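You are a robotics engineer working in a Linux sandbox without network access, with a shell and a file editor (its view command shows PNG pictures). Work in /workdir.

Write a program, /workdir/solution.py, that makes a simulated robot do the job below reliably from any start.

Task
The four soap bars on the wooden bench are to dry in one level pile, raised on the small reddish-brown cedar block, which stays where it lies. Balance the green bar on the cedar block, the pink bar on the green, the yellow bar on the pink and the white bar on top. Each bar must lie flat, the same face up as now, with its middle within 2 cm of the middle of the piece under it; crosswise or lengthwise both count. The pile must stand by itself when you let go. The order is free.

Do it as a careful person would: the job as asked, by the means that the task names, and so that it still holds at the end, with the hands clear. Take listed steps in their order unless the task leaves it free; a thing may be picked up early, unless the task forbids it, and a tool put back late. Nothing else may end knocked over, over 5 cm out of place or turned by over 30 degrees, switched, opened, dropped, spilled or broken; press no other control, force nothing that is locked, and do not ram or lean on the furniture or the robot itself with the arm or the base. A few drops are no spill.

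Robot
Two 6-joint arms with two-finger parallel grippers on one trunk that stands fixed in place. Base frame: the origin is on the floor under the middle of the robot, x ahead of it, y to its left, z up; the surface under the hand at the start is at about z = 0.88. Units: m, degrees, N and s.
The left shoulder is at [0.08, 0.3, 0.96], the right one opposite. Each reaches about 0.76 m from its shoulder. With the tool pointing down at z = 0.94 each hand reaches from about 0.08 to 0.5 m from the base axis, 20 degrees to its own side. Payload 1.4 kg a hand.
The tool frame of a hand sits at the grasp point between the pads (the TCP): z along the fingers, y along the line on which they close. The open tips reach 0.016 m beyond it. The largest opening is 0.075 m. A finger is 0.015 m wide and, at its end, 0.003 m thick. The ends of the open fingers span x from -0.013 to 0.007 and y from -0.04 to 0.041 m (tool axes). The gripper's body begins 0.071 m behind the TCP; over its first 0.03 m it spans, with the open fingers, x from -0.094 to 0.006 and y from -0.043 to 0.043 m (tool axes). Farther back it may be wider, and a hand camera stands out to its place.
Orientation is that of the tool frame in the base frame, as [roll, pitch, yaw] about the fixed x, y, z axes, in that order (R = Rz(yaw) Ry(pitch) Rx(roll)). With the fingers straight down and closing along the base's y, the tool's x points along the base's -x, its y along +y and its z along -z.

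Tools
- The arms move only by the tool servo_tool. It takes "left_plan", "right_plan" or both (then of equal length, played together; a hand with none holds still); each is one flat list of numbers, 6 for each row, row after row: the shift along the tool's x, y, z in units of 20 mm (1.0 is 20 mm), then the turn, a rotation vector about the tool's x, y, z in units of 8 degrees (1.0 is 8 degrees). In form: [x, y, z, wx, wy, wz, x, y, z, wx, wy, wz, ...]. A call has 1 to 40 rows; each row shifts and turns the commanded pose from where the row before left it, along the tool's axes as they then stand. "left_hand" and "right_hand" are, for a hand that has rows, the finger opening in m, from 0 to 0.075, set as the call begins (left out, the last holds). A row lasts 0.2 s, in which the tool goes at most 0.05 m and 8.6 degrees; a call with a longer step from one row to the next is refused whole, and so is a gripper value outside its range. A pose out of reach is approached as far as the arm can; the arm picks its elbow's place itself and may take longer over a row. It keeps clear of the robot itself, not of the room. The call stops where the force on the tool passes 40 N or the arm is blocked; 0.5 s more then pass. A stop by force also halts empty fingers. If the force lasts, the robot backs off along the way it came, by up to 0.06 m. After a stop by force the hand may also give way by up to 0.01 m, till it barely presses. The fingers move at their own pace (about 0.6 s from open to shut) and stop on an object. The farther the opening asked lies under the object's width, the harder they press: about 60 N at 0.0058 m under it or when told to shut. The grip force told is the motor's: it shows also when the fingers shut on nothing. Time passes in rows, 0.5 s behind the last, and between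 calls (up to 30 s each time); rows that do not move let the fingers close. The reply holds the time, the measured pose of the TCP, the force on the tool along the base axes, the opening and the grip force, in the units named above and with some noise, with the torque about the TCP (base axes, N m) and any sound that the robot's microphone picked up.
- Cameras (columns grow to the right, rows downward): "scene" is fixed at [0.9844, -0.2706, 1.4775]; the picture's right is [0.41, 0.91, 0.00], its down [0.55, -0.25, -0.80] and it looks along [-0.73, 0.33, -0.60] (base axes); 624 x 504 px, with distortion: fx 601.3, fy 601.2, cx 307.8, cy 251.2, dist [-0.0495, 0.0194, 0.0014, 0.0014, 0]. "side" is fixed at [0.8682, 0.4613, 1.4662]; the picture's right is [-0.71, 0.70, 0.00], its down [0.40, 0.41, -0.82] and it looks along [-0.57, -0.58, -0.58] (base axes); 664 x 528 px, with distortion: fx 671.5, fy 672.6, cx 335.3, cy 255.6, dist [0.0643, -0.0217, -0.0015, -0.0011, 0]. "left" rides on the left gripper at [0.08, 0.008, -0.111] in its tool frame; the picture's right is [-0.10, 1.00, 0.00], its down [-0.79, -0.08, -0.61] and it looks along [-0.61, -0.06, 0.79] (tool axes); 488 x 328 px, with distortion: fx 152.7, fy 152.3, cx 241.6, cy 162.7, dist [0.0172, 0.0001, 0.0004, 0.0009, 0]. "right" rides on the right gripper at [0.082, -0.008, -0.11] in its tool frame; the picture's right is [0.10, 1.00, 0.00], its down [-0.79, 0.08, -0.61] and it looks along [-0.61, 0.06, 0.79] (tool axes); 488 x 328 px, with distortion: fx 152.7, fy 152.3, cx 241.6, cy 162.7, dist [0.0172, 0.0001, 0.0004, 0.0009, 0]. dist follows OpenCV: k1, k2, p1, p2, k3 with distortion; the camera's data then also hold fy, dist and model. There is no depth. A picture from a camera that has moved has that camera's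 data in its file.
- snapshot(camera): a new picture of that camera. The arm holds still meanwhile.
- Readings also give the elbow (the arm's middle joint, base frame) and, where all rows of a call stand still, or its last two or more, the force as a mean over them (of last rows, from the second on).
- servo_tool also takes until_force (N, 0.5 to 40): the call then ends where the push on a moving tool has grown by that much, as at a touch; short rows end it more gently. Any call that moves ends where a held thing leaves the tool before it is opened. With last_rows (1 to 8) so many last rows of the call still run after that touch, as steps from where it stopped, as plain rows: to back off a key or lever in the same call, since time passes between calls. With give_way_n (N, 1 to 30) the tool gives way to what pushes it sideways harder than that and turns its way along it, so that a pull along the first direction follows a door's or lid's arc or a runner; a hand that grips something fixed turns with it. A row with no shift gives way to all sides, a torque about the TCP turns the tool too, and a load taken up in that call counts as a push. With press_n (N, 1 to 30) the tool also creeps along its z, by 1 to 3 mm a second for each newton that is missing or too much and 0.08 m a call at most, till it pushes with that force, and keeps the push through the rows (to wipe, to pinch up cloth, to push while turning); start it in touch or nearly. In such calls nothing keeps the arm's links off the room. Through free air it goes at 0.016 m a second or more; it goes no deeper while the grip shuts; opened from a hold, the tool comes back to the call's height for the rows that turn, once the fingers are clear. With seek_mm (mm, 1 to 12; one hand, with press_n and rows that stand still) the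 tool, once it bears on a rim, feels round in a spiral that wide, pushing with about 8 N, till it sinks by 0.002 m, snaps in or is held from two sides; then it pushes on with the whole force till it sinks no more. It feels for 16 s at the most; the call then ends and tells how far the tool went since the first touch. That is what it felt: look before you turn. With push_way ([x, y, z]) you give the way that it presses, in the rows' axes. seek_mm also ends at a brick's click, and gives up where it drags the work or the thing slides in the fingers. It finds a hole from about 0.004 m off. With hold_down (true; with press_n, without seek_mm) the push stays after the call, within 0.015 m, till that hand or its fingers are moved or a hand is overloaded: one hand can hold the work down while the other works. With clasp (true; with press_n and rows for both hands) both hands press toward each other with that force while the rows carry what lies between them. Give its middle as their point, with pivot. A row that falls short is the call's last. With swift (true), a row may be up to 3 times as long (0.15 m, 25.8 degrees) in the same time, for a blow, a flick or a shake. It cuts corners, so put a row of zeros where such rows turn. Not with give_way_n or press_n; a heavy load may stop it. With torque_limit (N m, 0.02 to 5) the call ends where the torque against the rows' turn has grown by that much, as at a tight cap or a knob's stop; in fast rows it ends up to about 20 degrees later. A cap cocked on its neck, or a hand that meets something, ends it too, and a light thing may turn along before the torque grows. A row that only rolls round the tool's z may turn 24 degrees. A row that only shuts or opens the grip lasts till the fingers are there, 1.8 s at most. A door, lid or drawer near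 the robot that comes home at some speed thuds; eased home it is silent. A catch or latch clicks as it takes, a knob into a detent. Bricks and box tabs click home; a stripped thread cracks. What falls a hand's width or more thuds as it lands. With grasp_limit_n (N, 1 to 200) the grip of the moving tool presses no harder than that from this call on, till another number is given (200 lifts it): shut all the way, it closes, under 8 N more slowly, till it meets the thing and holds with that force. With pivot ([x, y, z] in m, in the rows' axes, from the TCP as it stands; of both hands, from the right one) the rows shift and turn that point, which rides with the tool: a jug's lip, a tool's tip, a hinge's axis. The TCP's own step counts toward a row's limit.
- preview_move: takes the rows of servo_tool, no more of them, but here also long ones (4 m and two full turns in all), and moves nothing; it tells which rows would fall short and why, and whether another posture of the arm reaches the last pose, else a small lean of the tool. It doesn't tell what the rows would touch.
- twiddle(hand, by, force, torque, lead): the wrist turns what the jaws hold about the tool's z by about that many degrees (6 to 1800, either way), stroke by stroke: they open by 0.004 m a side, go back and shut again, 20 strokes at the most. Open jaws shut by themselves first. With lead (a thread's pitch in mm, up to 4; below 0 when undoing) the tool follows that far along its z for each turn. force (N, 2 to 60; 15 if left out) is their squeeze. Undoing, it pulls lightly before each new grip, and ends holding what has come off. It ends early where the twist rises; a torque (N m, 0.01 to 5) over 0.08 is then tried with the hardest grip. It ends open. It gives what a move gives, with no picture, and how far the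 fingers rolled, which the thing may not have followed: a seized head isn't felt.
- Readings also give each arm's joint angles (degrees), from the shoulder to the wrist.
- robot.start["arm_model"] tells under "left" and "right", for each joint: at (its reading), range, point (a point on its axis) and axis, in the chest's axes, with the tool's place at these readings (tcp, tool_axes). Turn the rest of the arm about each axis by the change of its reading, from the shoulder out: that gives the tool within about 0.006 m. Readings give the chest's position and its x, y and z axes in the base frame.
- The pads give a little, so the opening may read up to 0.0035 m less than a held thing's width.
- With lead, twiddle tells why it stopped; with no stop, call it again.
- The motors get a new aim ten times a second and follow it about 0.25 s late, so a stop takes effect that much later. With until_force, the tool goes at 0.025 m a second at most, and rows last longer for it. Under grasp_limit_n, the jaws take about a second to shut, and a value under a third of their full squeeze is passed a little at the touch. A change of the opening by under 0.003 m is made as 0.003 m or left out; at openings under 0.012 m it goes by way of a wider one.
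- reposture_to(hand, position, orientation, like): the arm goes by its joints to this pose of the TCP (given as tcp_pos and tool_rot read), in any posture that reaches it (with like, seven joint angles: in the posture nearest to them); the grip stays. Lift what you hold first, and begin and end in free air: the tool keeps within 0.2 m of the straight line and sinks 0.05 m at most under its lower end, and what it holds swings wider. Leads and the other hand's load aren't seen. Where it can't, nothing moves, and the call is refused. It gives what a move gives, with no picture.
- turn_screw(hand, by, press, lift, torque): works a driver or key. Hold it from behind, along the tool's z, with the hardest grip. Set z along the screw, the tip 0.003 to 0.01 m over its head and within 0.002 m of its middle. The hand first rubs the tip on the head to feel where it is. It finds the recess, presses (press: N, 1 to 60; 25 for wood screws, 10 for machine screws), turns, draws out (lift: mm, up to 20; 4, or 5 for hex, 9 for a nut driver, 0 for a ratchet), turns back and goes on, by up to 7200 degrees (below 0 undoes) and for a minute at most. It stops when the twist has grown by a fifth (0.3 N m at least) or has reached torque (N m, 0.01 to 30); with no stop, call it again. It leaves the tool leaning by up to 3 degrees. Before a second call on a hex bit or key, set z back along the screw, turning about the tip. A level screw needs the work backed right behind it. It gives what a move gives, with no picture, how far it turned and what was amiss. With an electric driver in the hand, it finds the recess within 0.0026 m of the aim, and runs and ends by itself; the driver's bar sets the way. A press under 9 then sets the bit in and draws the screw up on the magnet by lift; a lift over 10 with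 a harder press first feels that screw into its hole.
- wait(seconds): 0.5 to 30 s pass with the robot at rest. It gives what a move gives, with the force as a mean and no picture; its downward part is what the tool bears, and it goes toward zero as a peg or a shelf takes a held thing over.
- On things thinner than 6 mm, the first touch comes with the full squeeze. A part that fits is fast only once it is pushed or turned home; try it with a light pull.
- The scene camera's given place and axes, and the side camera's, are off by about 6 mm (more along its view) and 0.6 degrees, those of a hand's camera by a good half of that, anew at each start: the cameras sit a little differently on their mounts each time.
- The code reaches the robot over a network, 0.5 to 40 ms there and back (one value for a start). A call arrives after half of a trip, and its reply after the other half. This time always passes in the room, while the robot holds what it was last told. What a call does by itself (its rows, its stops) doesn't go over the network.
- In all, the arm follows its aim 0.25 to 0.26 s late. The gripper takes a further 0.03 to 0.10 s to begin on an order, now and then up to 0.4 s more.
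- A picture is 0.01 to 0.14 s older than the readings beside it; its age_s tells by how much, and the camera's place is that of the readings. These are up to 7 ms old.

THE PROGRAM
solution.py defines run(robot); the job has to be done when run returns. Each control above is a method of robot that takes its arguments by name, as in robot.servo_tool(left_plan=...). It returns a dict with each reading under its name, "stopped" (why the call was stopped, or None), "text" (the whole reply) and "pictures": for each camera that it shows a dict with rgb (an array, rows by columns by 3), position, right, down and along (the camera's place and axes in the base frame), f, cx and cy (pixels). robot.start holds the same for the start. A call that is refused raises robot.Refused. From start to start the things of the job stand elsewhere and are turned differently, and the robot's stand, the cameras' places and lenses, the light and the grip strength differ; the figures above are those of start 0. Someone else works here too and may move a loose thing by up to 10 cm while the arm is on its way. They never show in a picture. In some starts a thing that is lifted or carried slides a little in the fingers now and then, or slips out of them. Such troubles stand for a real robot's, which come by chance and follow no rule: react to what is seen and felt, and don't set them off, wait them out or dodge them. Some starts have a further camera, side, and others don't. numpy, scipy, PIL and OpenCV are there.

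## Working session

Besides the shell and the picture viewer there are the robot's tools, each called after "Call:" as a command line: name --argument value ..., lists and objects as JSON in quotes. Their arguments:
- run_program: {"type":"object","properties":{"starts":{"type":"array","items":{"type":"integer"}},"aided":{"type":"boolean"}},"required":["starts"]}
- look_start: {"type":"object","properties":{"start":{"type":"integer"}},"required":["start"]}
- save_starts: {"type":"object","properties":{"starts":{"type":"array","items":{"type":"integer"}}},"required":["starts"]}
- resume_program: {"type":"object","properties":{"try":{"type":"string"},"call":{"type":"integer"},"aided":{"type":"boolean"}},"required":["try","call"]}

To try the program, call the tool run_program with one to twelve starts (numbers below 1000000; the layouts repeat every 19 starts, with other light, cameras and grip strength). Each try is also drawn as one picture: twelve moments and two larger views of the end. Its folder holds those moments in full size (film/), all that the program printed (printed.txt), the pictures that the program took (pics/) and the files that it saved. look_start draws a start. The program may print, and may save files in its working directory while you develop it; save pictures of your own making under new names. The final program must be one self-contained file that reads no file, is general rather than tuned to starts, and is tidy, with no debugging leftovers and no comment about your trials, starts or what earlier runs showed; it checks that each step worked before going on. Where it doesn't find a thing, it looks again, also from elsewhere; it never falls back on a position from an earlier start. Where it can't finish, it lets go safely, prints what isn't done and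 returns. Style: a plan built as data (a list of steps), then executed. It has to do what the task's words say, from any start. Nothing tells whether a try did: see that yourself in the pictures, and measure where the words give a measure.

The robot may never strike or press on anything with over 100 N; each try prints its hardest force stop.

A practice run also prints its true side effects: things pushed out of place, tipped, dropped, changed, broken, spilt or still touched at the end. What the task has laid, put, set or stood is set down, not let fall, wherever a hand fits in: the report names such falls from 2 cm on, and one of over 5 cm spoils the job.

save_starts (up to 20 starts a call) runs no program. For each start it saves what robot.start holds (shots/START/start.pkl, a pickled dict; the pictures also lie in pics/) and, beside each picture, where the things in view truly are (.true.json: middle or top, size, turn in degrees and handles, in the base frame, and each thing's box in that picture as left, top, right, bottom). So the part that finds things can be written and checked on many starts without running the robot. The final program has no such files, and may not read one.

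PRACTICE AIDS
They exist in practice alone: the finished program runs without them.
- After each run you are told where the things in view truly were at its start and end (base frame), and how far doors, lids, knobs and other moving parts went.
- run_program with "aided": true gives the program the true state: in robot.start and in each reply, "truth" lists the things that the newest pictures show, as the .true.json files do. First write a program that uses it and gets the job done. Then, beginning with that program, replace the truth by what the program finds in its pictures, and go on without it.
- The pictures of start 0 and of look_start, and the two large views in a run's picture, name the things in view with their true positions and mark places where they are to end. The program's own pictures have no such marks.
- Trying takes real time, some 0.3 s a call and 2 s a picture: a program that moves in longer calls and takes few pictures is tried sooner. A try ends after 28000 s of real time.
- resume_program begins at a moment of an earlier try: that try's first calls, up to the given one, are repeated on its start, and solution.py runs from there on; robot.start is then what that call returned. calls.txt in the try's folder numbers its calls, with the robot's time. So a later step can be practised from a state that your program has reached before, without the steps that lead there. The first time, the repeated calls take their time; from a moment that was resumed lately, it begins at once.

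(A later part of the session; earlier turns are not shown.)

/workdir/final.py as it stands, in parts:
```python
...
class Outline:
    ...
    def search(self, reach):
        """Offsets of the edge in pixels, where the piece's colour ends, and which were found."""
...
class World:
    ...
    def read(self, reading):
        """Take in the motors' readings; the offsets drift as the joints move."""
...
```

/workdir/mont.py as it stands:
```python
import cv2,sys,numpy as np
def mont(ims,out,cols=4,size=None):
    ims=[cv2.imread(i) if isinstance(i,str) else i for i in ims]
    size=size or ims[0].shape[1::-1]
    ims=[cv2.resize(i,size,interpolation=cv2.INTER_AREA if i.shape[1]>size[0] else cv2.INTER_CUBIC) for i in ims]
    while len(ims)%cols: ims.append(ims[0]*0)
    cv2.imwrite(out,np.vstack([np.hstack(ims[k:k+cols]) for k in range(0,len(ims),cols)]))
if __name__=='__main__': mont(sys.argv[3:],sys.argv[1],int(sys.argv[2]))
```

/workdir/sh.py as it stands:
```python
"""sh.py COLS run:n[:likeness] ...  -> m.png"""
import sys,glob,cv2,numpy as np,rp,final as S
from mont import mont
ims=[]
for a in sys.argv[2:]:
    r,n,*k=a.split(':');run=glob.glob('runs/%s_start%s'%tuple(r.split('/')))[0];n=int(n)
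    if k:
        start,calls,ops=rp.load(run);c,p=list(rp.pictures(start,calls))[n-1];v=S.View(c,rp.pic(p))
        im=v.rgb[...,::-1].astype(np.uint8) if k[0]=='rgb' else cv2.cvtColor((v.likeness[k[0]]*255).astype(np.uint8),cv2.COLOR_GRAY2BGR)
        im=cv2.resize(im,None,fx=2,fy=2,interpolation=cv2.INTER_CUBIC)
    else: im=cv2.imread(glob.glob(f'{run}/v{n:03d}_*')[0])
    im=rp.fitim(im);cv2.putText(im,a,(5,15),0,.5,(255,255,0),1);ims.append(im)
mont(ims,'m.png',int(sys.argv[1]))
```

Call:
run_program --starts '[16,12,24,37]'

```text
start 16: the program ran to its end; ended at 234 s after 163 calls; force stops 0; side effects: none; picture: runs/014_start16/film.png
truly, at the start (base frame, m): soap bar middle [0.564, -0.097, 0.893], turned -180.0 degrees; cedar block middle [0.602, 0.029, 0.888], turned -85.0 degrees; soap bar middle [0.512, 0.088, 0.893], turned 90.0 degrees; soap bar middle [0.371, -0.175, 0.893], turned -180.0 degrees; soap bar middle [0.401, 0.245, 0.893], turned 90.0 degrees; folded glasses middle [0.657, 0.28, 0.901], turned -80.0 degrees; denim pocket middle [0.664, -0.417, 0.881], its own corners [[0.737, -0.496, 0.881], [0.741, -0.349, 0.881], [0.594, -0.341, 0.883], [0.59, -0.488, 0.881]], 100% lying open; rechargeable battery middle [0.687, 0.404, 0.901], turned -90.0 degrees; rechargeable battery middle [0.687, 0.42, 0.901], turned -90.0 degrees; bobbin winder power switch middle [0.639, 0.525, 0.897], turned to -0.0 degrees (shut 0.0, open 50.0); laundry card middle [0.657, -0.075, 0.88], turned -90.0 degrees; leather tab middle [0.717, -0.2, 0.882], turned -85.0 degrees; bobbin winder middle [0.687, 0.471, 0.922], turned -90.0 degrees; thread spool middle [0.699, 0.455, 0.942], turned 90.0 degrees; iron-on patch middle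 [0.652, -0.57, 0.881], turned -82.0 degrees; battery drawer middle [0.715, -0.245, 0.723], slid to 0.0 (shut 0.0, open 0.52)
truly, at the end (base frame, m): soap bar middle [0.605, 0.031, 0.909], turned -175.0 degrees; cedar block middle [0.602, 0.029, 0.888], turned -85.0 degrees; soap bar middle [0.604, 0.031, 0.935], turned -175.0 degrees; soap bar middle [0.602, 0.03, 0.961], turned -175.0 degrees; soap bar middle [0.602, 0.029, 0.987], turned -174.0 degrees; bobbin winder power switch middle [0.639, 0.525, 0.897], turned to -0.0 degrees (shut 0.0, open 50.0)
truly, parts that move: bobbin winder power switch turns from 0 (shut) to 50 (open) degrees: -0 at the start, -0 to -0 on the way, -0 at the end; battery drawer slides from 0 (shut) to 520 (open) mm: 0 at the start, 0 to 0 on the way, 0 at the end; battery tester test button slides from 0 (shut) to 3 (open) mm: -0 at the start, -0 to -0 on the way, -0 at the end; button drawer slides from 0 (shut) to 520 (open) mm: 0 at the start, 0 to 0 on the way, 0 at the end; eyelet press lever turns from 0 (shut) to 28 (open) degrees: -0 at the start, -0 to -0 on the way, -0 at the end; ultrasonic cleaner start button slides from 0 (shut) to 3 (open) mm: -0 at the start, -0 to -0 on the way, -0 at the end
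Setback: the green bar has slipped out.
fake drop yellow [613.3  33.  983. ]
Setback: the yellow bar has slipped out.
Setback: the white bar has slipped out.
The four bars stand on the block.

start 12: the program ran to its end; ended at 329 s after 262 calls; force stops 0; side effects: none; picture: runs/014_start12/film.png
truly, at the start (base frame, m): soap bar middle [0.494, -0.209, 0.893], turned -180.0 degrees; cedar block middle [0.568, -0.007, 0.888], turned 124.0 degrees; soap bar middle [0.591, 0.116, 0.893], turned 90.0 degrees; soap bar middle [0.401, -0.007, 0.893], turned -180.0 degrees; soap bar middle [0.472, 0.147, 0.893], turned 90.0 degrees; folded glasses middle [0.657, 0.28, 0.901], turned -80.0 degrees; denim pocket middle [0.664, -0.417, 0.881], its own corners [[0.737, -0.496, 0.881], [0.741, -0.349, 0.881], [0.594, -0.341, 0.883], [0.59, -0.488, 0.881]], 100% lying open; rechargeable battery middle [0.687, 0.404, 0.901], turned -90.0 degrees; rechargeable battery middle [0.687, 0.42, 0.901], turned -90.0 degrees; bobbin winder power switch middle [0.639, 0.525, 0.897], turned to -0.0 degrees (shut 0.0, open 50.0); laundry card middle [0.657, -0.075, 0.88], turned -90.0 degrees; leather tab middle [0.717, -0.2, 0.882], turned -85.0 degrees; bobbin winder middle [0.687, 0.471, 0.922], turned -90.0 degrees; thread spool middle [0.699, 0.455, 0.942], turned 90.0 degrees; iron-on patch middle [0.652, -0.57, 0.881], turned -82.0 degrees; bobbin winder spindle middle [0.692, 0.52, 0.924], turned to -0.0 degrees (shut 0.0, open 360.0)
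truly, at the end (base frame, m): soap bar middle [0.568, -0.007, 0.909], turned -145.0 degrees; cedar block middle [0.568, -0.008, 0.888], turned 124.0 degrees; soap bar middle [0.569, -0.006, 0.935], turned 124.0 degrees; soap bar middle [0.569, -0.007, 0.961], turned 124.0 degrees; soap bar middle [0.57, -0.009, 0.987], turned 124.0 degrees; bobbin winder power switch middle [0.639, 0.525, 0.897], turned to -0.0 degrees (shut 0.0, open 50.0); denim pocket middle [0.664, -0.417, 0.881], its own corners [[0.737, -0.496, 0.881], [0.741, -0.349, 0.881], [0.594, -0.341, 0.883], [0.59, -0.488, 0.881]], 100% lying open; iron-on patch middle [0.652, -0.57, 0.881], turned -82.0 degrees; folded glasses middle [0.657, 0.28, 0.901], turned -80.0 degrees
truly, parts that move: bobbin winder power switch turns from 0 (shut) to 50 (open) degrees: -0 at the start, -0 to -0 on the way, -0 at the end; bobbin winder spindle turns from 0 (shut) to 360 (open) degrees: -0 at the start, -0 to -0 on the way, -0 at the end; battery tester test button slides from 0 (shut) to 3 (open) mm: -0 at the start, -0 to -0 on the way, -0 at the end; ultrasonic cleaner start button slides from 0 (shut) to 3 (open) mm: -0 at the start, -0 to -0 on the way, -0 at the end; eyelet press lever turns from 0 (shut) to 28 (open) degrees: -0 at the start, -0 to -0 on the way, -0 at the end; battery drawer slides from 0 (shut) to 520 (open) mm: 0 at the start, 0 to 0 on the way, 0 at the end; button drawer slides from 0 (shut) to 520 (open) mm: 0 at the start, 0 to 0 on the way, 0 at the end
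fake drop yellow [493.2   4.3 979.2]
Setback: the yellow bar has slipped out.
Setback: the pile is not as it was.
The four bars stand on the block.

start 24: the program ran to its end; ended at 338 s after 188 calls; force stops 0; side effects: soap tipped; soap was dropped, not set down; picture: runs/014_start24/film.png
truly, at the start (base frame, m): soap bar middle [0.42, -0.145, 0.893], turned -180.0 degrees; cedar block middle [0.527, -0.023, 0.888], turned -62.0 degrees; soap bar middle [0.481, 0.3, 0.893], turned 90.0 degrees; soap bar middle [0.466, 0.065, 0.893], turned -180.0 degrees; soap bar middle [0.495, 0.193, 0.893], turned 90.0 degrees; folded glasses middle [0.657, 0.33, 0.901], turned -80.0 degrees; denim pocket middle [0.664, -0.367, 0.881], its own corners [[0.737, -0.446, 0.881], [0.741, -0.299, 0.881], [0.594, -0.291, 0.883], [0.59, -0.438, 0.881]], 100% lying open; iron-on patch middle [0.652, -0.52, 0.881], turned -82.0 degrees; rechargeable battery middle [0.687, 0.454, 0.901], turned -90.0 degrees; rechargeable battery middle [0.687, 0.47, 0.901], turned -90.0 degrees; battery tester test button middle [0.669, 0.09, 0.903], slid to -0.0 (shut 0.0, open 0.003); battery tester middle [0.687, 0.11, 0.896], turned -90.0 degrees; bobbin winder power switch middle [0.639, 0.575, 0.897], turned to -0.0 degrees (shut 0.0, open 50.0); leather tab middle [0.717, -0.15, 0.882], turned -85.0 degrees; laundry card middle [0.657, -0.025, 0.88], turned -90.0 degrees; thread spool middle [0.699, 0.505, 0.942], turned 90.0 degrees
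truly, at the end (base frame, m): soap bar middle [0.527, -0.023, 0.909], turned -151.0 degrees; cedar block middle [0.527, -0.023, 0.888], turned -62.0 degrees; soap bar middle [0.528, -0.026, 0.935], turned -64.0 degrees; soap bar middle [0.527, -0.024, 0.961], turned -153.0 degrees; soap bar middle [0.588, 0.121, 0.906], turned -154.0 degrees; iron-on patch middle [0.652, -0.52, 0.881], turned -82.0 degrees; bobbin winder power switch middle [0.639, 0.575, 0.897], turned to -0.0 degrees (shut 0.0, open 50.0); folded glasses middle [0.657, 0.33, 0.901], turned -80.0 degrees; denim pocket middle [0.664, -0.367, 0.881], its own corners [[0.737, -0.446, 0.881], [0.741, -0.299, 0.881], [0.594, -0.291, 0.883], [0.59, -0.438, 0.881]], 100% lying open
truly, parts that move: battery tester test button slides from 0 (shut) to 3 (open) mm: -0 at the start, -0 to -0 on the way, -0 at the end; bobbin winder power switch turns from 0 (shut) to 50 (open) degrees: -0 at the start, -0 to -0 on the way, -0 at the end; bobbin winder spindle turns from 0 (shut) to 360 (open) degrees: -0 at the start, -0 to -0 on the way, -0 at the end; eyelet press lever turns from 0 (shut) to 28 (open) degrees: -0 at the start, -0 to -0 on the way, -0 at the end; patch press heat dial turns from 0 (shut) to 180 (open) degrees: 0 at the start, 0 to 0 on the way, 0 at the end
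Setback: the green bar has slipped out.
Setback: the white bar has slipped out.
fake drop white [ 523.5    9.1 1006.7]
Setback: the white bar has slipped out.
Not in place on the pile: white.

start 37: the program ran to its end; ended at 372 s after 195 calls; force stops 0; side effects: soap tipped; picture: runs/014_start37/film.png
truly, at the start (base frame, m): soap bar middle [0.5, -0.137, 0.893], turned -180.0 degrees; cedar block middle [0.471, 0.035, 0.888], turned 54.0 degrees; soap bar middle [0.572, 0.09, 0.893], turned 90.0 degrees; soap bar middle [0.359, -0.064, 0.893], turned -180.0 degrees; soap bar middle [0.382, 0.276, 0.893], turned 90.0 degrees; folded glasses middle [0.657, 0.33, 0.901], turned -80.0 degrees; denim pocket middle [0.664, -0.367, 0.881], its own corners [[0.737, -0.446, 0.881], [0.741, -0.299, 0.881], [0.594, -0.291, 0.883], [0.59, -0.438, 0.881]], 100% lying open; iron-on patch middle [0.652, -0.52, 0.881], turned -82.0 degrees; rechargeable battery middle [0.687, 0.454, 0.901], turned -90.0 degrees; rechargeable battery middle [0.687, 0.47, 0.901], turned -90.0 degrees; battery tester test button middle [0.669, 0.09, 0.903], slid to -0.0 (shut 0.0, open 0.003); battery tester middle [0.687, 0.11, 0.896], turned -90.0 degrees; bobbin winder power switch middle [0.639, 0.575, 0.897], turned to -0.0 degrees (shut 0.0, open 50.0); leather tab middle [0.717, -0.15, 0.882], turned -85.0 degrees; thread spool middle [0.699, 0.505, 0.942], turned 90.0 degrees; bobbin winder middle [0.687, 0.521, 0.922], turned -90.0 degrees
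truly, at the end (base frame, m): soap bar middle [0.472, 0.036, 0.909], turned -125.0 degrees; cedar block middle [0.471, 0.035, 0.888], turned 54.0 degrees; soap bar middle [0.474, 0.034, 0.935], turned 145.0 degrees; soap bar middle [0.547, 0.142, 0.92], turned 90.0 degrees; soap bar middle [0.382, 0.276, 0.893], turned 90.0 degrees; bobbin winder power switch middle [0.639, 0.575, 0.897], turned to -0.0 degrees (shut 0.0, open 50.0); folded glasses middle [0.657, 0.33, 0.901], turned -80.0 degrees; denim pocket middle [0.664, -0.367, 0.881], its own corners [[0.737, -0.446, 0.881], [0.741, -0.299, 0.881], [0.594, -0.291, 0.883], [0.59, -0.438, 0.881]], 100% lying open
truly, parts that move: battery tester test button slides from 0 (shut) to 3 (open) mm: -0 at the start, -0 to -0 on the way, -0 at the end; bobbin winder power switch turns from 0 (shut) to 50 (open) degrees: -0 at the start, -0 to -0 on the way, -0 at the end; eyelet press lever turns from 0 (shut) to 28 (open) degrees: -0 at the start, -0 to -0 on the way, -0 at the end; ultrasonic cleaner start button slides from 0 (shut) to 3 (open) mm: -0 at the start, -0 to -0 on the way, -0 at the end; battery drawer slides from 0 (shut) to 520 (open) mm: 0 at the start, 0 to 0 on the way, 0 at the end; bobbin winder spindle turns from 0 (shut) to 360 (open) degrees: -0 at the start, -0 to -0 on the way, -0 at the end; patch press heat dial turns from 0 (shut) to 180 (open) degrees: 0 at the start, 0 to 0 on the way, 0 at the end
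fake drop yellow [426.6  -5.1 979.6]
Setback: the yellow bar has slipped out.
Not found: yellow.
Not found: yellow.
Not in place on the pile: yellow, white.
```

```bash
cd /workdir; for s in 16 12 24 37; do echo == $s; grep -n -E "PLAN|FAKE|SETBACK|STOP|Traceback|HOVER_TO_TAKE" runs/014_start$s/log.txt | cut -c1-140; done
```

```text
== 16
25:PLAN gR50^ pL45^ yL50^ wL50^
26:#15 HOVER_TO_TAKE ('green', 'right', (0, 50, 0, 0, 0, 0.075), 'cedar')
38:STOP stopped in row 6 (right hand): the held thing left the tool; the commanded pose is now the measured one
40:SETBACK the green bar has slipped out
48:PLAN gR50^ pL45^ yL50^ wL50^
49:#31 HOVER_TO_TAKE ('green', 'right', (180, 50, 0, 0, 0, 0.075), 'cedar')
80:#57 HOVER_TO_TAKE ('pink', 'left', (180, 45, 0, 0, 0, 0.075), 'green')
116:#88 HOVER_TO_TAKE ('yellow', 'left', (0, 50, 0, 0, 0, 0.075), 'pink')
133:FAKE DROP
135:SETBACK the yellow bar has slipped out
145:PLAN wL50^
146:#109 HOVER_TO_TAKE ('white', 'left', (180, 50, 0, 0, 0, 0.075), 'yellow')
162:STOP stopped in row 11 (left hand): the held thing left the tool; the commanded pose is now the measured one
164:SETBACK the white bar has slipped out
174:PLAN wL50^
175:#129 HOVER_TO_TAKE ('white', 'left', (180, 50, 0, 0, 0.009, 0.075), 'yellow')
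216:PLAN
== 12
25:PLAN pL45> gR35^ pL40^ yR40^ wL50^
26:#15 HOVER_TO_TAKE ('pink', 'left', (180, 45, 0, 8, 0, 0.075), None)
57:#41 HOVER_TO_TAKE ('green', 'right', (0, 35, 0, 0, 0, 0.075), 'cedar')
88:#67 HOVER_TO_TAKE ('pink', 'left', (180, 40, 0, 0, 0, 0.075), 'green')
122:#96 HOVER_TO_TAKE ('yellow', 'right', (0, 40, 0, 0, 0, 0.075), 'pink')
139:FAKE DROP
141:SETBACK the yellow bar has slipped out
151:PLAN yL35> yR40^ wL45^
152:#117 HOVER_TO_TAKE ('yellow', 'left', (0, 35, 0, -15, 0.015, 0.075), None)
183:#143 HOVER_TO_TAKE ('yellow', 'right', (0, 40, 0, 0, 0, 0.075), 'pink')
199:SETBACK the pile is not as it was
225:PLAN pL45^ yL45^ wL45^
226:#174 HOVER_TO_TAKE ('pink', 'left', (0, 45, 0, 0, 0, 0.075), 'green')
260:#203 HOVER_TO_TAKE ('yellow', 'left', (0, 45, 0, 0, 0, 0.075), 'pink')
290:#228 HOVER_TO_TAKE ('white', 'left', (180, 45, 0, 0, 0, 0.075), 'yellow')
331:PLAN
== 24
25:PLAN gR30^ pL35^ yR40^ wL45^
26:#15 HOVER_TO_TAKE ('green', 'right', (0, 30, 0, 0, 0, 0.075), 'cedar')
38:STOP stopped in row 6 (right hand): the held thing left the tool; the commanded pose is now the measured one
40:SETBACK the green bar has slipped out
48:PLAN gR30^ pL35^ yR40^ wL45^
49:#31 HOVER_TO_TAKE ('green', 'right', (0, 30, 0, 0, 0, 0.075), 'cedar')
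81:#58 HOVER_TO_TAKE ('pink', 'left', (0, 35, 0, 0, 0, 0.075), 'green')
113:#86 HOVER_TO_TAKE ('yellow', 'right', (180, 40, 0, 0, 0, 0.075), 'pink')
147:#115 HOVER_TO_TAKE ('white', 'left', (180, 45, 0, 0, 0, 0.075), 'yellow')
160:STOP stopped in row 6 (left hand): the held thing left the tool; the commanded pose is now the measured one
162:SETBACK the white bar has slipped out
170:PLAN wL40^
171:#132 HOVER_TO_TAKE ('white', 'left', (180, 40, 0, 0, 0, 0.075), 'yellow')
188:FAKE DROP
190:SETBACK the white bar has slipped out
243:PLAN
== 37
25:PLAN gR25^ pL50^ yL25^ wL25^
26:#15 HOVER_TO_TAKE ('green', 'right', (180, 25, 0, 0, 0, 0.075), 'cedar')
59:#43 HOVER_TO_TAKE ('pink', 'left', (180, 50, 0, 0, 0, 0.075), 'green')
93:#72 HOVER_TO_TAKE ('yellow', 'left', (0, 25, 0, 0, 0, 0.075), 'pink')
112:FAKE DROP
114:SETBACK the yellow bar has slipped out
124:PLAN yL50>
125:#95 HOVER_TO_TAKE ('yellow', 'left', (0, 50, 0, 0, 0.018, 0.075), None)
```

View /workdir/runs/014_start12/film.png

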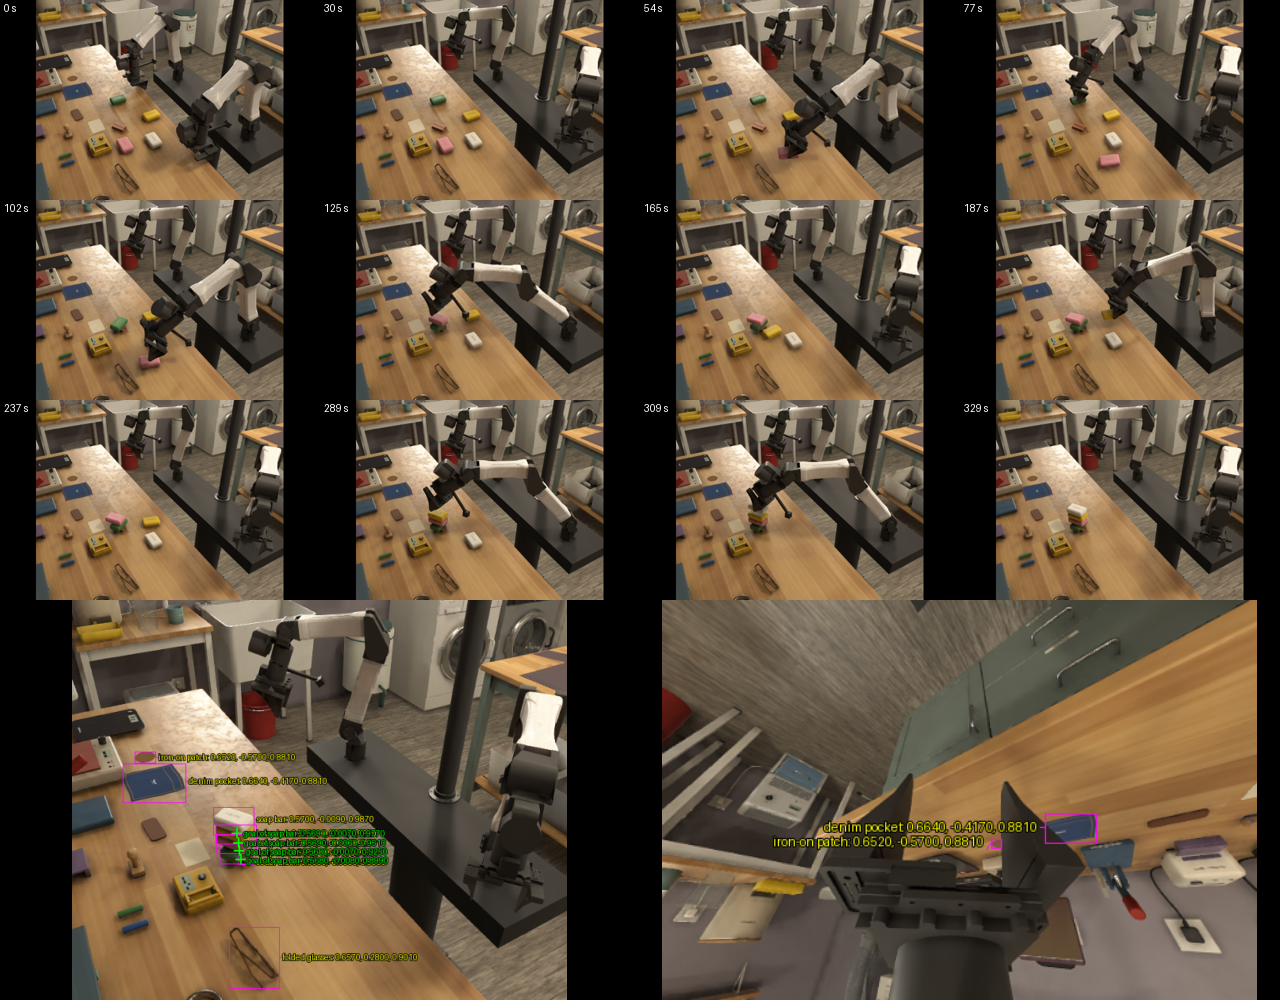

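```bash
cd /workdir; sed -n 112,165p runs/014_start37/log.txt | cut -c1-220; echo; sed -n 186,246p runs/014_start24/log.txt | grep -E "see|PLAN" | cut -c1-170; echo; sed -n 139,226p runs/014_start12/log.txt | grep -E "see|state|SETB" | cut -c1-190
```

```text
FAKE DROP
  jaws 0.075 -> 0.0749 0.0
SETBACK the yellow bar has slipped out
  state c[466.3  35.  887.9]/54 g[467.1  34.8 908.9]/-126 p[468.8  34.  934.7]/144 w[376.4 274.8 893. ]/90
  calib l off [-0.4  1.1 -0.6  2.2 -2.6 -0. ] mount [-0.4 -0.1  0.6] play [ 1.5 10.   3.5  2.5  2.5  3. ] r off [ 0.5  1.5 -1.8  3.5  2.8 -0.5] mount [1.3 0.5 1.2] play [1.5 8.9 3.5 2.5 2.5 3. ]
#90 FREE_HANDS
  jaws 0.068 -> 0.068 0.0
  go l n=1 by [-0.5  0.5 10. ] err [ 0.4 -0.5  6.1] qerr [ -2 -40 -57  23   3  15] F [-1.6  0.2 -2.4]
  go l n=27 by [-185.2  451.6   -0.9] err [1.1 3.2 2.2] qerr [ 30 -19 -26 -50 -12  23] F [2.1 1.6 2.1]
#93 SURVEY
  see v049 scene t=128 p1.00 w0.76 y1.00 NEW-yellow[441.6 -76.8 893. ] faces g???? p+?++ y- w++++
  see v050 side t=128 p1.00 w1.00 y1.00 faces g???? p?+++ y-- w++++
PLAN yL50>
#95 HOVER_TO_TAKE ('yellow', 'left', (0, 50, 0, 0, 0.018, 0.075), None)
  go l n=32 by [ 181.1 -523.5  -25.3] err [-3.7 -0.1 -3.5] qerr [-30  10   6  82  -1 -55] F [-1.4  3.5 -0.3]
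  see v051 left t=136 p1.00 y1.00 dtool [ 0.7  0.4 -2.5] faces g???? p+++? y--- w++++
  see v052 scene t=136 p1.00 w0.77 y1.00 faces g???? p++?+ y---- w++++
  see v053 side t=136  faces g???? p++?+ y---- w++++
  go l n=1 by [  2.9  -0.5 -38.9] err [ 0.8 -1.9  1.7] qerr [ -4  -8  14 -79   2 -12] F [-2.   1.6  0. ]
  see v054 left t=139 p0.92 y0.94 dtool [-0.1 -0.3  1.5] faces g???? p+?+? y---? w++++
#101 TAKE ('yellow', 'left', (0, 50, 0, 0, 0.018, 0.075), None)
  go l n=1 by [ -2.5   4.7 -36.1] err [-0.5  1.1 -0.4] qerr [  1 -20  42 -24 -11 -10] F [0.1 0.8 1.4]
  see v055 left t=141 y0.21 dtool [ 0.3 -0.6  0.6] faces g???? p+?+? y---? w++++
  jaws 0.0 -> 0.0517 28.1
  see v056 left t=144 y0.31 dtool [ 0.  -0.  -0.1] held [442.  -76.7 892.3] slant 0.6 inhand [-11.5   0.   25. ] faces g???? p+?+? y---? w++++
  go l n=1 by [ 2.  -2.7 41.9] err [-1.7  2.7 -3.3] qerr [  6  10  -4 104  10   7] F [ 2.4 -3.6 -1.3]
  see v057 left t=146 p0.91 y0.09 dtool [-0.4  0.6 -2. ] held [442.5 -76.6 930.4] slant 2.9 inhand [-11.9  -0.1  25.1] faces g???? p?+?? y---? w++++
#107 PUT ('yellow', 'left', (0, 50, 0, 0, 0.018, 0.075), None)
  go l n=1 by [-0.1  0.2 51.9] err [-1.2  1.6 -2.5] qerr [ 2 -7 37 18  7  8] F [ 2.1 -3.1 -1.2]
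  go l n=20 by [122.8 235.3  20.7] err [  2.6   1.1 -10.1] qerr [ -11  113  -77  -10 -164   14] F [-5.7 -1.3 -1.2]
  see v058 left t=155 p1.00 w0.81 y0.92 dtool [-0.3 -3.5  8.3] held [543.4 154.2 977.3] slant 77.5 inhand [-14.5   0.2  25.8] faces g???? p+??+ y---? w+++?
  see v059 scene t=155 p0.98 w0.72 y0.89 held [543.2 154.9 978.8] slant 77.4 inhand [-14.1   0.3  25.3] faces g???? p??++ y---? w+++?
  see v060 side t=155 p1.00 w1.00 y0.93 held [543.3 155.  979.1] slant 77.3 inhand [-13.9   0.3  25.1] faces g???? p?+++ y---? w++?+
  go l n=1 by [  0.3   1.  -46.4] err [ 0.4  1.2 -1.5] qerr [  8 -25  47 -74 -47  21] F [-1.   0.2 -0.3]
  see v061 left t=158 p1.00 w0.49 y0.92 dtool [ 0.5 -0.1  0.7] held [542.1 156.4 932.1] slant 75.7 inhand [-13.8   0.4  25.1] faces g???? p++++ y---? w++?+
  go l n=1 by [ -1.1  -1.  -14.4] err [-0.  -0.2  3.6] qerr [  3 -19 -15  26  50  11] F [-6.4 -1.5 -1.5]
  see v062 left t=159 p0.99 y0.92 dtool [ 0.3 -0.1  0.7] held [540.3 154.6 922.2] slant 74.7 inhand [-13.9   0.4  25.1] faces g???? p++++ y---? w++?+
  go l n=1 by [-0.3  0.3 -6.1] err [ 0.5 -0.9  5.8] qerr [ -2 -49  -1 -10  69   7] F [-11.2  -4.   -0.4]
  see v063 left t=160 p0.97 y0.92 dtool [ 0.3 -0.1  0.3] held [540.8 153.9 922.2] slant 74.4 inhand [-14.    0.4  25. ] faces g???? p++++ y---? w++?+
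  jaws 0.075 -> 0.0745 0.0
  go l n=1 by [-1.1 -0.1 47.1] err [-0.9  0.1  5.3] qerr [ 10   5 -86 122  68  54] F [ 1.   0.1 -0.8]
  state c[465.5  37.2 887.9]/54 g[466.5  37.7 908.9]/-126 p[467.9  36.4 934.8]/144 w[376.  277.3 893. ]/90
  calib l off [-0.6  0.3 -1.2  2.3 -2.  -0.8] mount [ 0.  -0.6  0.7] play [1.5 9.1 3.5 2.5 2.5 3. ] r off [ 0.8  1.6 -1.9  3.4  3.  -0.2] mount [1.3 0.6 1.2] play [1.5 8.9 3.5 2.5 2.5 3. ]
#120 FREE_HANDS
  go l n=1 by [-0.9 -0.1  9.4] err [ 0.  -1.3  4.8] qerr [-13 -35 -31  -1  25   4] F [ 3.6  1.2 -0.1]
  go l n=21 by [-301.4  283.3  -11.6] err [2.3 2.3 1.3] qerr [  59  -54   27 -110   77   19] F [1.6 0.1 1.6]
#122 SURVEY
  see v064 scene t=170 p1.00 w0.70 NO-yellow faces g???? p++++ y---? w++?+
  see v065 side t=170 p1.00 w1.00 NO-yellow faces g???? p++++ y---? w+?++
  see v066 scene t=170 p1.00 w0.70 NO-yellow faces g???? p++++ y---? w+?++
  see v067 side t=170 p1.00 w1.00 NO-yellow faces g???? p++++ y---? w?+++
  see v068 scene t=170 p0.98 w0.73 NO-yellow faces g???? p++++ y---? w?+++
  see v069 side t=170 p1.00 w1.00 NO-yellow faces g???? p++++ y---? w++++
#128 LOOK_FROM left (0.42, 0.14, -25, 15)

  see v079 scene t=234 y1.00 NO-white faces g???? p???? y++++ w++++
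  see v080 side t=234 y0.95 NO-white faces g???? p???? y++++ w++++
  see v081 scene t=234 y1.00 NO-white faces g???? p???? y++++ w++++
  see v082 side t=234 y0.95 NO-white faces g???? p???? y++++ w++++
  see v083 scene t=234 y0.98 NO-white faces g???? p???? y++++ w++++
  see v084 side t=234 y0.97 NO-white faces g???? p???? y++++ w++++
  see v085 left t=242 w0.55 dtool [ 0.4 -2.2  2.2] NEW-white[593.9 106.6 893. ] faces g???? p???? y++++ w
  see v086 right t=252 y0.82 dtool [ 2.8 -0.8  2.1] faces g???? p???? y++++ w
  see v087 left t=260  dtool [ 1.7 -1.   0.7] faces g???? p???? y++++ w
  see v088 right t=266 y0.73 dtool [1.7 0.9 1.4] faces g???? p???? y++++ w
  see v089 left t=276 y0.95 w0.37 dtool [-1.7 -0.1 -2.4] faces g???? p???? y+++? w
  see v090 right t=289 y0.79 dtool [-2.1 -0.8 -3.5] NEW-white[628.7 -33.2 893. ] faces g???? p???? y++?+ w
  see v091 left t=301  dtool [1.1 1.2 0.4] faces g???? p???? y++?+ w
  see v092 right t=312  dtool [ 1.9 -2.6  1. ] faces g???? p???? y++?+ w
  see v093 left t=322  dtool [-0.9 -1.6  2.2] faces g???? p???? y++?+ w
  see v094 right t=331 y0.61 w0.29 dtool [1.9 8.3 0.9] faces g???? p???? y++?+ w
PLAN

SETBACK the yellow bar has slipped out
  state c[565.2 -10.5 887.9]/124 g[565.4  -9.6 908.8]/34 p[565.2 -10.8 934.8]/123 w[469.9 144.2 893.1]/90
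  see v062 scene t=165 p1.00 w0.84 y0.99 NEW-pink[572.1 -15.3 934.8] NEW-yellow[528.1  52.2 893. ] faces g???? p? y? w+??+
  see v063 side t=165 p1.00 w0.94 y0.89 faces g???? p?+ y?? w??++
  see v064 left t=173 p0.90 w0.87 y0.99 dtool [-0.5 -3.5  1.1] faces g???? p?+? y??+ w?++?
  see v065 scene t=173 p0.98 w0.85 y0.97 faces g???? p?+?? y??+? w++?+
  see v066 side t=173 p0.98 y0.90 faces g???? p+??+ y?+?? w++?+
  see v067 left t=176 w0.80 y0.85 dtool [-0.7 -1.7  0.4] faces g???? p+??+ y+??+ w+?++
  see v068 left t=178 w0.94 y0.69 dtool [ 0.  -0.1 -0.1] faces g???? p+??+ y+??+ w?++?
  see v069 left t=181 w0.94 y0.51 dtool [-0.   0.1  0.1] held [528.2  50.  893.2] slant 0.2 inhand [-13.9   0.2  18.4] faces g???? p+??+ y+??+ w++??
  see v070 left t=183 w0.83 y0.66 dtool [-0.3  0.2 -1.4] held [528.9  49.9 930.1] slant 3.7 inhand [-13.3   0.2  19.6] faces g???? p+??+ y+??+ w+??+
  see v071 left t=187 p0.45 w0.98 y0.72 dtool [ 0.2  1.4 -0.4] held [421.9  28.8 937.3] slant 5.2 inhand [-13.2   0.2  19.7] faces g???? p+??+ y+??+ w??+?
  see v072 scene t=187 p1.00 w0.84 y0.74 NEW-pink[575.9 -21.2 934.8] held [421.4  29.2 937.3] slant 4.9 inhand [-12.9   0.3  19.3] faces g???? p? y+??+ w?+?+
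  see v073 side t=187 p1.00 w0.94 y0.64 held [421.3  29.8 937.8] slant 4.9 inhand [-12.7   0.6  18.8] faces g???? p?+ y+??+ w+?++
  see v074 left t=190 w0.90 y0.76 dtool [ 0.1 -0.2  0.5] held [421.6  29.2 902.7] slant 2.1 inhand [-12.9   0.6  18.7] faces g???? p?+ y+??+ w?++?
  see v075 left t=192 w0.89 y0.78 dtool [ 0.1 -0.7  0.6] held [421.2  29.2 892.3] slant 0.2 inhand [-13.1   0.6  18.7] faces g???? p?+ y+??+ w++??
  see v076 left t=196 p0.80 w0.99 y1.00 dtool [-0.2  0.2 -0.8] faces g???? p?+? y??++ w+???
  see v077 scene t=196 p1.00 w0.85 y0.89 faces g???? p?+?? y?++? w???+
  see v078 side t=196 p1.00 w0.97 y0.96 faces g???? p+??+ y++?+ w??++
  state c[565.  -10.4 887.9]/124 g[565.1  -9.6 908.8]/34 p[575.9 -21.1 934.8]/-52 w[469.5 144.2 893. ]/90 y[420.5  29.2 893. ]/-13
  see v079 right t=210 p0.77 w0.99 y0.90 dtool [0.8 0.6 0.6] faces g???? p+??+ y+?++ w?++?
  see v080 scene t=210 p1.00 w0.83 y0.92 faces g???? p??+? y?++? w++?+
  see v081 side t=210 p1.00 w0.95 y0.94 faces g???? p?+?+ y++?? w+?++
  see v082 right t=212 p0.80 w0.99 y0.98 dtool [-1.   1.2  0. ] faces g???? p+?+? y+??+ w?++?
  see v083 right t=214 w0.69 y0.79 dtool [ 0.  -0.1  0.3] faces g???? p+?+? y??+? w?++?
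  see v084 right t=216 w0.79 y0.68 dtool [-0.  -0.2 -0.2] held [419.8  28.  892.7] slant 0.4 inhand [-0.5 -0.  10.5] faces g???? p+?+? y??+? w++??
  see v085 right t=218 w0.99 y0.70 dtool [-0.3 -0.2 -0.9] held [419.9  28.3 925.8] slant 3.6 inhand [-0.4 -0.  10.6] faces g???? p+?+? y??+? w+???
SETBACK the pile is not as it was
  state c[565.  -10.4 887.9]/124 g[565.   -9.7 908.8]/34 p[575.8 -21.1 934.8]/-52 w[469.4 144.2 893. ]/90 y[419.9  28.3 925.8]/-13
  see v086 right t=221 w0.96 y0.79 dtool [ 0.8 -0.8  0.7] held [422.   32.4 931.8] slant 4.7 inhand [-0.2 -0.  10.8] faces g???? p+?+? y??+? w????
  see v087 scene t=221 p1.00 w0.84 y0.66 held [422.   32.3 931.9] slant 4.7 inhand [-0.3 -0.  10.8] faces g???? p?+?? y??+? w???+
  see v088 side t=221 p1.00 w0.91 held [422.2  32.3 931.8] slant 4.7 inhand [-0.3 -0.  10.9] faces g???? p+??+ y??+? w??++
  see v089 right t=223 w0.91 y0.81 dtool [ 0.1 -0.3  0.1] held [421.2  31.5 907.4] slant 1.9 inhand [-0.2  0.  10.9] faces g???? p+??+ y??+? w?++?
  see v090 right t=225 w0.91 y0.61 dtool [-0.1  0.3 -0.1] held [420.7  29.5 892.3] slant 0.1 inhand [-0.3  0.  10.7] faces g???? p+??+ y??+? w++??
  see v091 right t=228 p0.81 w0.98 y0.97 dtool [-0.2  0.5 -0.9] faces g???? p??+? y?+?+ w+???
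  see v092 scene t=228 p1.00 w0.85 y0.96 faces g???? p?+?? y+?+? w???+
  see v093 side t=228 p1.00 w0.97 y0.96 faces g???? p+??+ y?+?? w??++
  state c[565.  -10.4 887.9]/124 g[564.9  -9.7 908.8]/34 p[575.7 -21.1 934.8]/-52 w[469.4 144.2 893. ]/90 y[420.4  30.1 893. ]/-16
  see v094 scene t=237 p1.00 w0.85 y1.00 faces g???? p??+? y+??? w?+++
  see v095 side t=237 p1.00 w0.94 y1.00 faces g???? p?+?+ y???+ w++++
```

```bash
cd /workdir; python3 - <<'E'
import glob,re,pickle,numpy as np,os
np.set_printoptions(precision=0,suppress=True,linewidth=200)
for run in sorted(glob.glob('runs/*')):
    if not os.path.exists(run+'/log.txt'): continue
    L=open(run+'/log.txt').read().splitlines()
    for i,l in enumerate(L):
        if l.startswith('STOP') and 'left the tool' in l:
            held=[x for x in L[:i] if ' held ' in x]
            grab=[x for k,x in enumerate(L[:i]) if ' held ' in x and 'jaws 0.0 ' in L[k-1]]
            last=[x for x in L[:i] if x.startswith('#')][-1]
            new=next((re.search(r'NEW-\w+\[.*?\]',x).group(0) for x in L[i:] if 'NEW-' in x),'')
            f=lambda x:re.search(r'held (\[.*?\])',x).group(1)
            print(run[5:],l[16:22],last.split('(')[0],'grab',f(grab[-1]),'last',f(held[-1]),'|',L[i-1][:45],'->',new)
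E
```

```text
010_start1 row 5  #69 PUT  grab [ 544.  -179.1  892.6] last [ 546.3 -179.   930.8] |   go r n=1 by [0.2 0.1 7.4] err [-0.7  0.1 -3 -> NEW-green[ 552.  -174.3  893. ]
010_start1 row 6  #160 TAKE  grab [451.8  57.6 893.1] last [451.8  57.6 893.1] |   see v088 left t=216 p0.56 dtool [ 0.  -0.1  -> NEW-pink[457.7  55.8 893. ]
010_start6 row 4  #45 PUT  grab [559.9 111.3 892.7] last [561.9 111.2 924.7] | #45 PUT ('pink', 'left', Grip(end=180, tilt=4 -> NEW-pink[561.1 108.3 893. ]
011_start13 row 5  #101 PUT  grab [483.2 -75.3 892.7] last [482.5 -75.2 923.7] | #101 PUT ('yellow', 'left', Grip(end=0, tilt= -> NEW-yellow[487.9 -70.3 893. ]
011_start16 row 5  #96 TAKE  grab [411.9 245.8 894.3] last [411.9 245.8 894.3] |   see v056 left t=134 w0.58 dtool [ 0.1 -0.   -> NEW-white[416.3 247.8 893. ]
011_start16 row 6  #200 PUT  grab [418.9 241.6 893.1] last [423.4 241.7 927.3] |   go l n=1 by [ 0.7  0.1 10.3] err [-0.5 -0.3 -> NEW-white[456.5 236.8 893. ]
011_start9 row 6  #117 TAKE  grab [408.1  55.7 894.5] last [408.1  55.7 894.5] |   see v066 left t=162 w0.47 dtool [0.  0.1 0. -> NEW-white[411.7  55.1 893. ]
013_start37 row 6  #21 TAKE  grab [ 499.7 -135.6  893.2] last [ 499.7 -135.6  893.2] |   see v015 right t=45 c0.82 g0.95 p0.89 dtool -> NEW-green[ 502.2 -134.   893. ]
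014_start16 row 6  #21 TAKE  grab [568.4 -91.8 893.2] last [568.4 -91.8 893.2] |   see v014 right t=44 c0.85 g0.94 dtool [0. 0 -> NEW-green[570.6 -89.8 893. ]
014_start16 row 11 #122 PUT  grab [412.7 246.6 895.6] last [417.1 247.4 935.6] |   go l n=1 by [0.3 0.  5.9] err [-0.2 -0.   1 -> NEW-white[477.9 245.9 893. ]
014_start24 row 6  #21 TAKE  grab [ 419.7 -143.1  893.1] last [ 419.7 -143.1  893.1] |   see v014 right t=42 c0.89 g0.95 y0.95 dtool -> NEW-green[ 421.2 -141.2  893. ]
014_start24 row 6  #122 TAKE  grab [493.6 190.7 894.9] last [493.6 190.7 894.9] |   see v069 left t=178 w0.45 dtool [ 0.  -0.   -> NEW-white[498.3 190.5 893. ]
```

```bash
cd /workdir; python3 sh.py 3 014/12:64 014/12:65 014/12:66 014/12:67 014/12:68 014/12:69 014/12:70 014/12:71 014/12:72; sed -n 151,172p runs/014_start12/log.txt | cut -c1-150
```

```text
PLAN yL35> yR40^ wL45^
#117 HOVER_TO_TAKE ('yellow', 'left', (0, 35, 0, -15, 0.015, 0.075), None)
  go l n=26 by [ 271.3 -397.5  -25.6] err [ 0.6 -1.3 -8.2] qerr [ -6 122 -45  27   3 -15] F [-3.9  3.  -1.5]
  see v064 left t=173 p0.90 w0.87 y0.99 dtool [-0.5 -3.5  1.1] faces g???? p?+? y??+ w?++?
  see v065 scene t=173 p0.98 w0.85 y0.97 faces g???? p?+?? y??+? w++?+
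  see v066 side t=173 p0.98 y0.90 faces g???? p+??+ y?+?? w++?+
  go l n=1 by [ -0.1   4.  -35.4] err [ 0.1  0.9 -1.1] qerr [  5   3  18 -12  -9   9] F [-4.8  4.  -1. ]
  see v067 left t=176 w0.80 y0.85 dtool [-0.7 -1.7  0.4] faces g???? p+??+ y+??+ w+?++
#123 TAKE ('yellow', 'left', (0, 35, 0, -15, 0.015, 0.075), None)
  go l n=1 by [ -1.6   2.2 -32.4] err [0.3 1.4 0.6] qerr [  9 -27  39 -33 -15  11] F [-1.7  0.7  1.2]
  see v068 left t=178 w0.94 y0.69 dtool [ 0.  -0.1 -0.1] faces g???? p+??+ y+??+ w?++?
  jaws 0.0 -> 0.0538 26.7
  see v069 left t=181 w0.94 y0.51 dtool [-0.   0.1  0.1] held [528.2  50.  893.2] slant 0.2 inhand [-13.9   0.2  18.4] faces g???? p+??+ y+??+ w++??
  go l n=1 by [ 2.8 -1.7 42.1] err [-2.3  1.7 -3.8] qerr [  4  23  10  63   2 -10] F [ 2.7 -2.2 -1.9]
  see v070 left t=183 w0.83 y0.66 dtool [-0.3  0.2 -1.4] held [528.9  49.9 930.1] slant 3.7 inhand [-13.3   0.2  19.6] faces g???? p+??+ y+??+ w+??+
#129 PUT ('yellow', 'left', (0, 35, 0, -15, 0.015, 0.075), None)
  go l n=1 by [-0.   0.  46.6] err [-0.4  1.1  0.9] qerr [  8 -16  -2  25   1   7] F [ 3.8 -3.4  0.9]
  go l n=8 by [-104.4  -20.3  -41.1] err [-1.7  0.4  0.7] qerr [ -5  -4 -37  94  10 -29] F [ 3.7 -3.2  0.3]
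  see v071 left t=187 p0.45 w0.98 y0.72 dtool [ 0.2  1.4 -0.4] held [421.9  28.8 937.3] slant 5.2 inhand [-13.2   0.2  19.7] faces g???? p+??+ y+??+ w
  see v072 scene t=187 p1.00 w0.84 y0.74 NEW-pink[575.9 -21.2 934.8] held [421.4  29.2 937.3] slant 4.9 inhand [-12.9   0.3  19.3] faces g???? p? y+??
  see v073 side t=187 p1.00 w0.94 y0.64 held [421.3  29.8 937.8] slant 4.9 inhand [-12.7   0.6  18.8] faces g???? p?+ y+??+ w+?++
  go l n=1 by [  0.6  -1.  -29.2] err [-0.1  0.8 -5.6] qerr [  2  48  63 -83  -4  40] F [ 0.8 -0.8  0.4]
```

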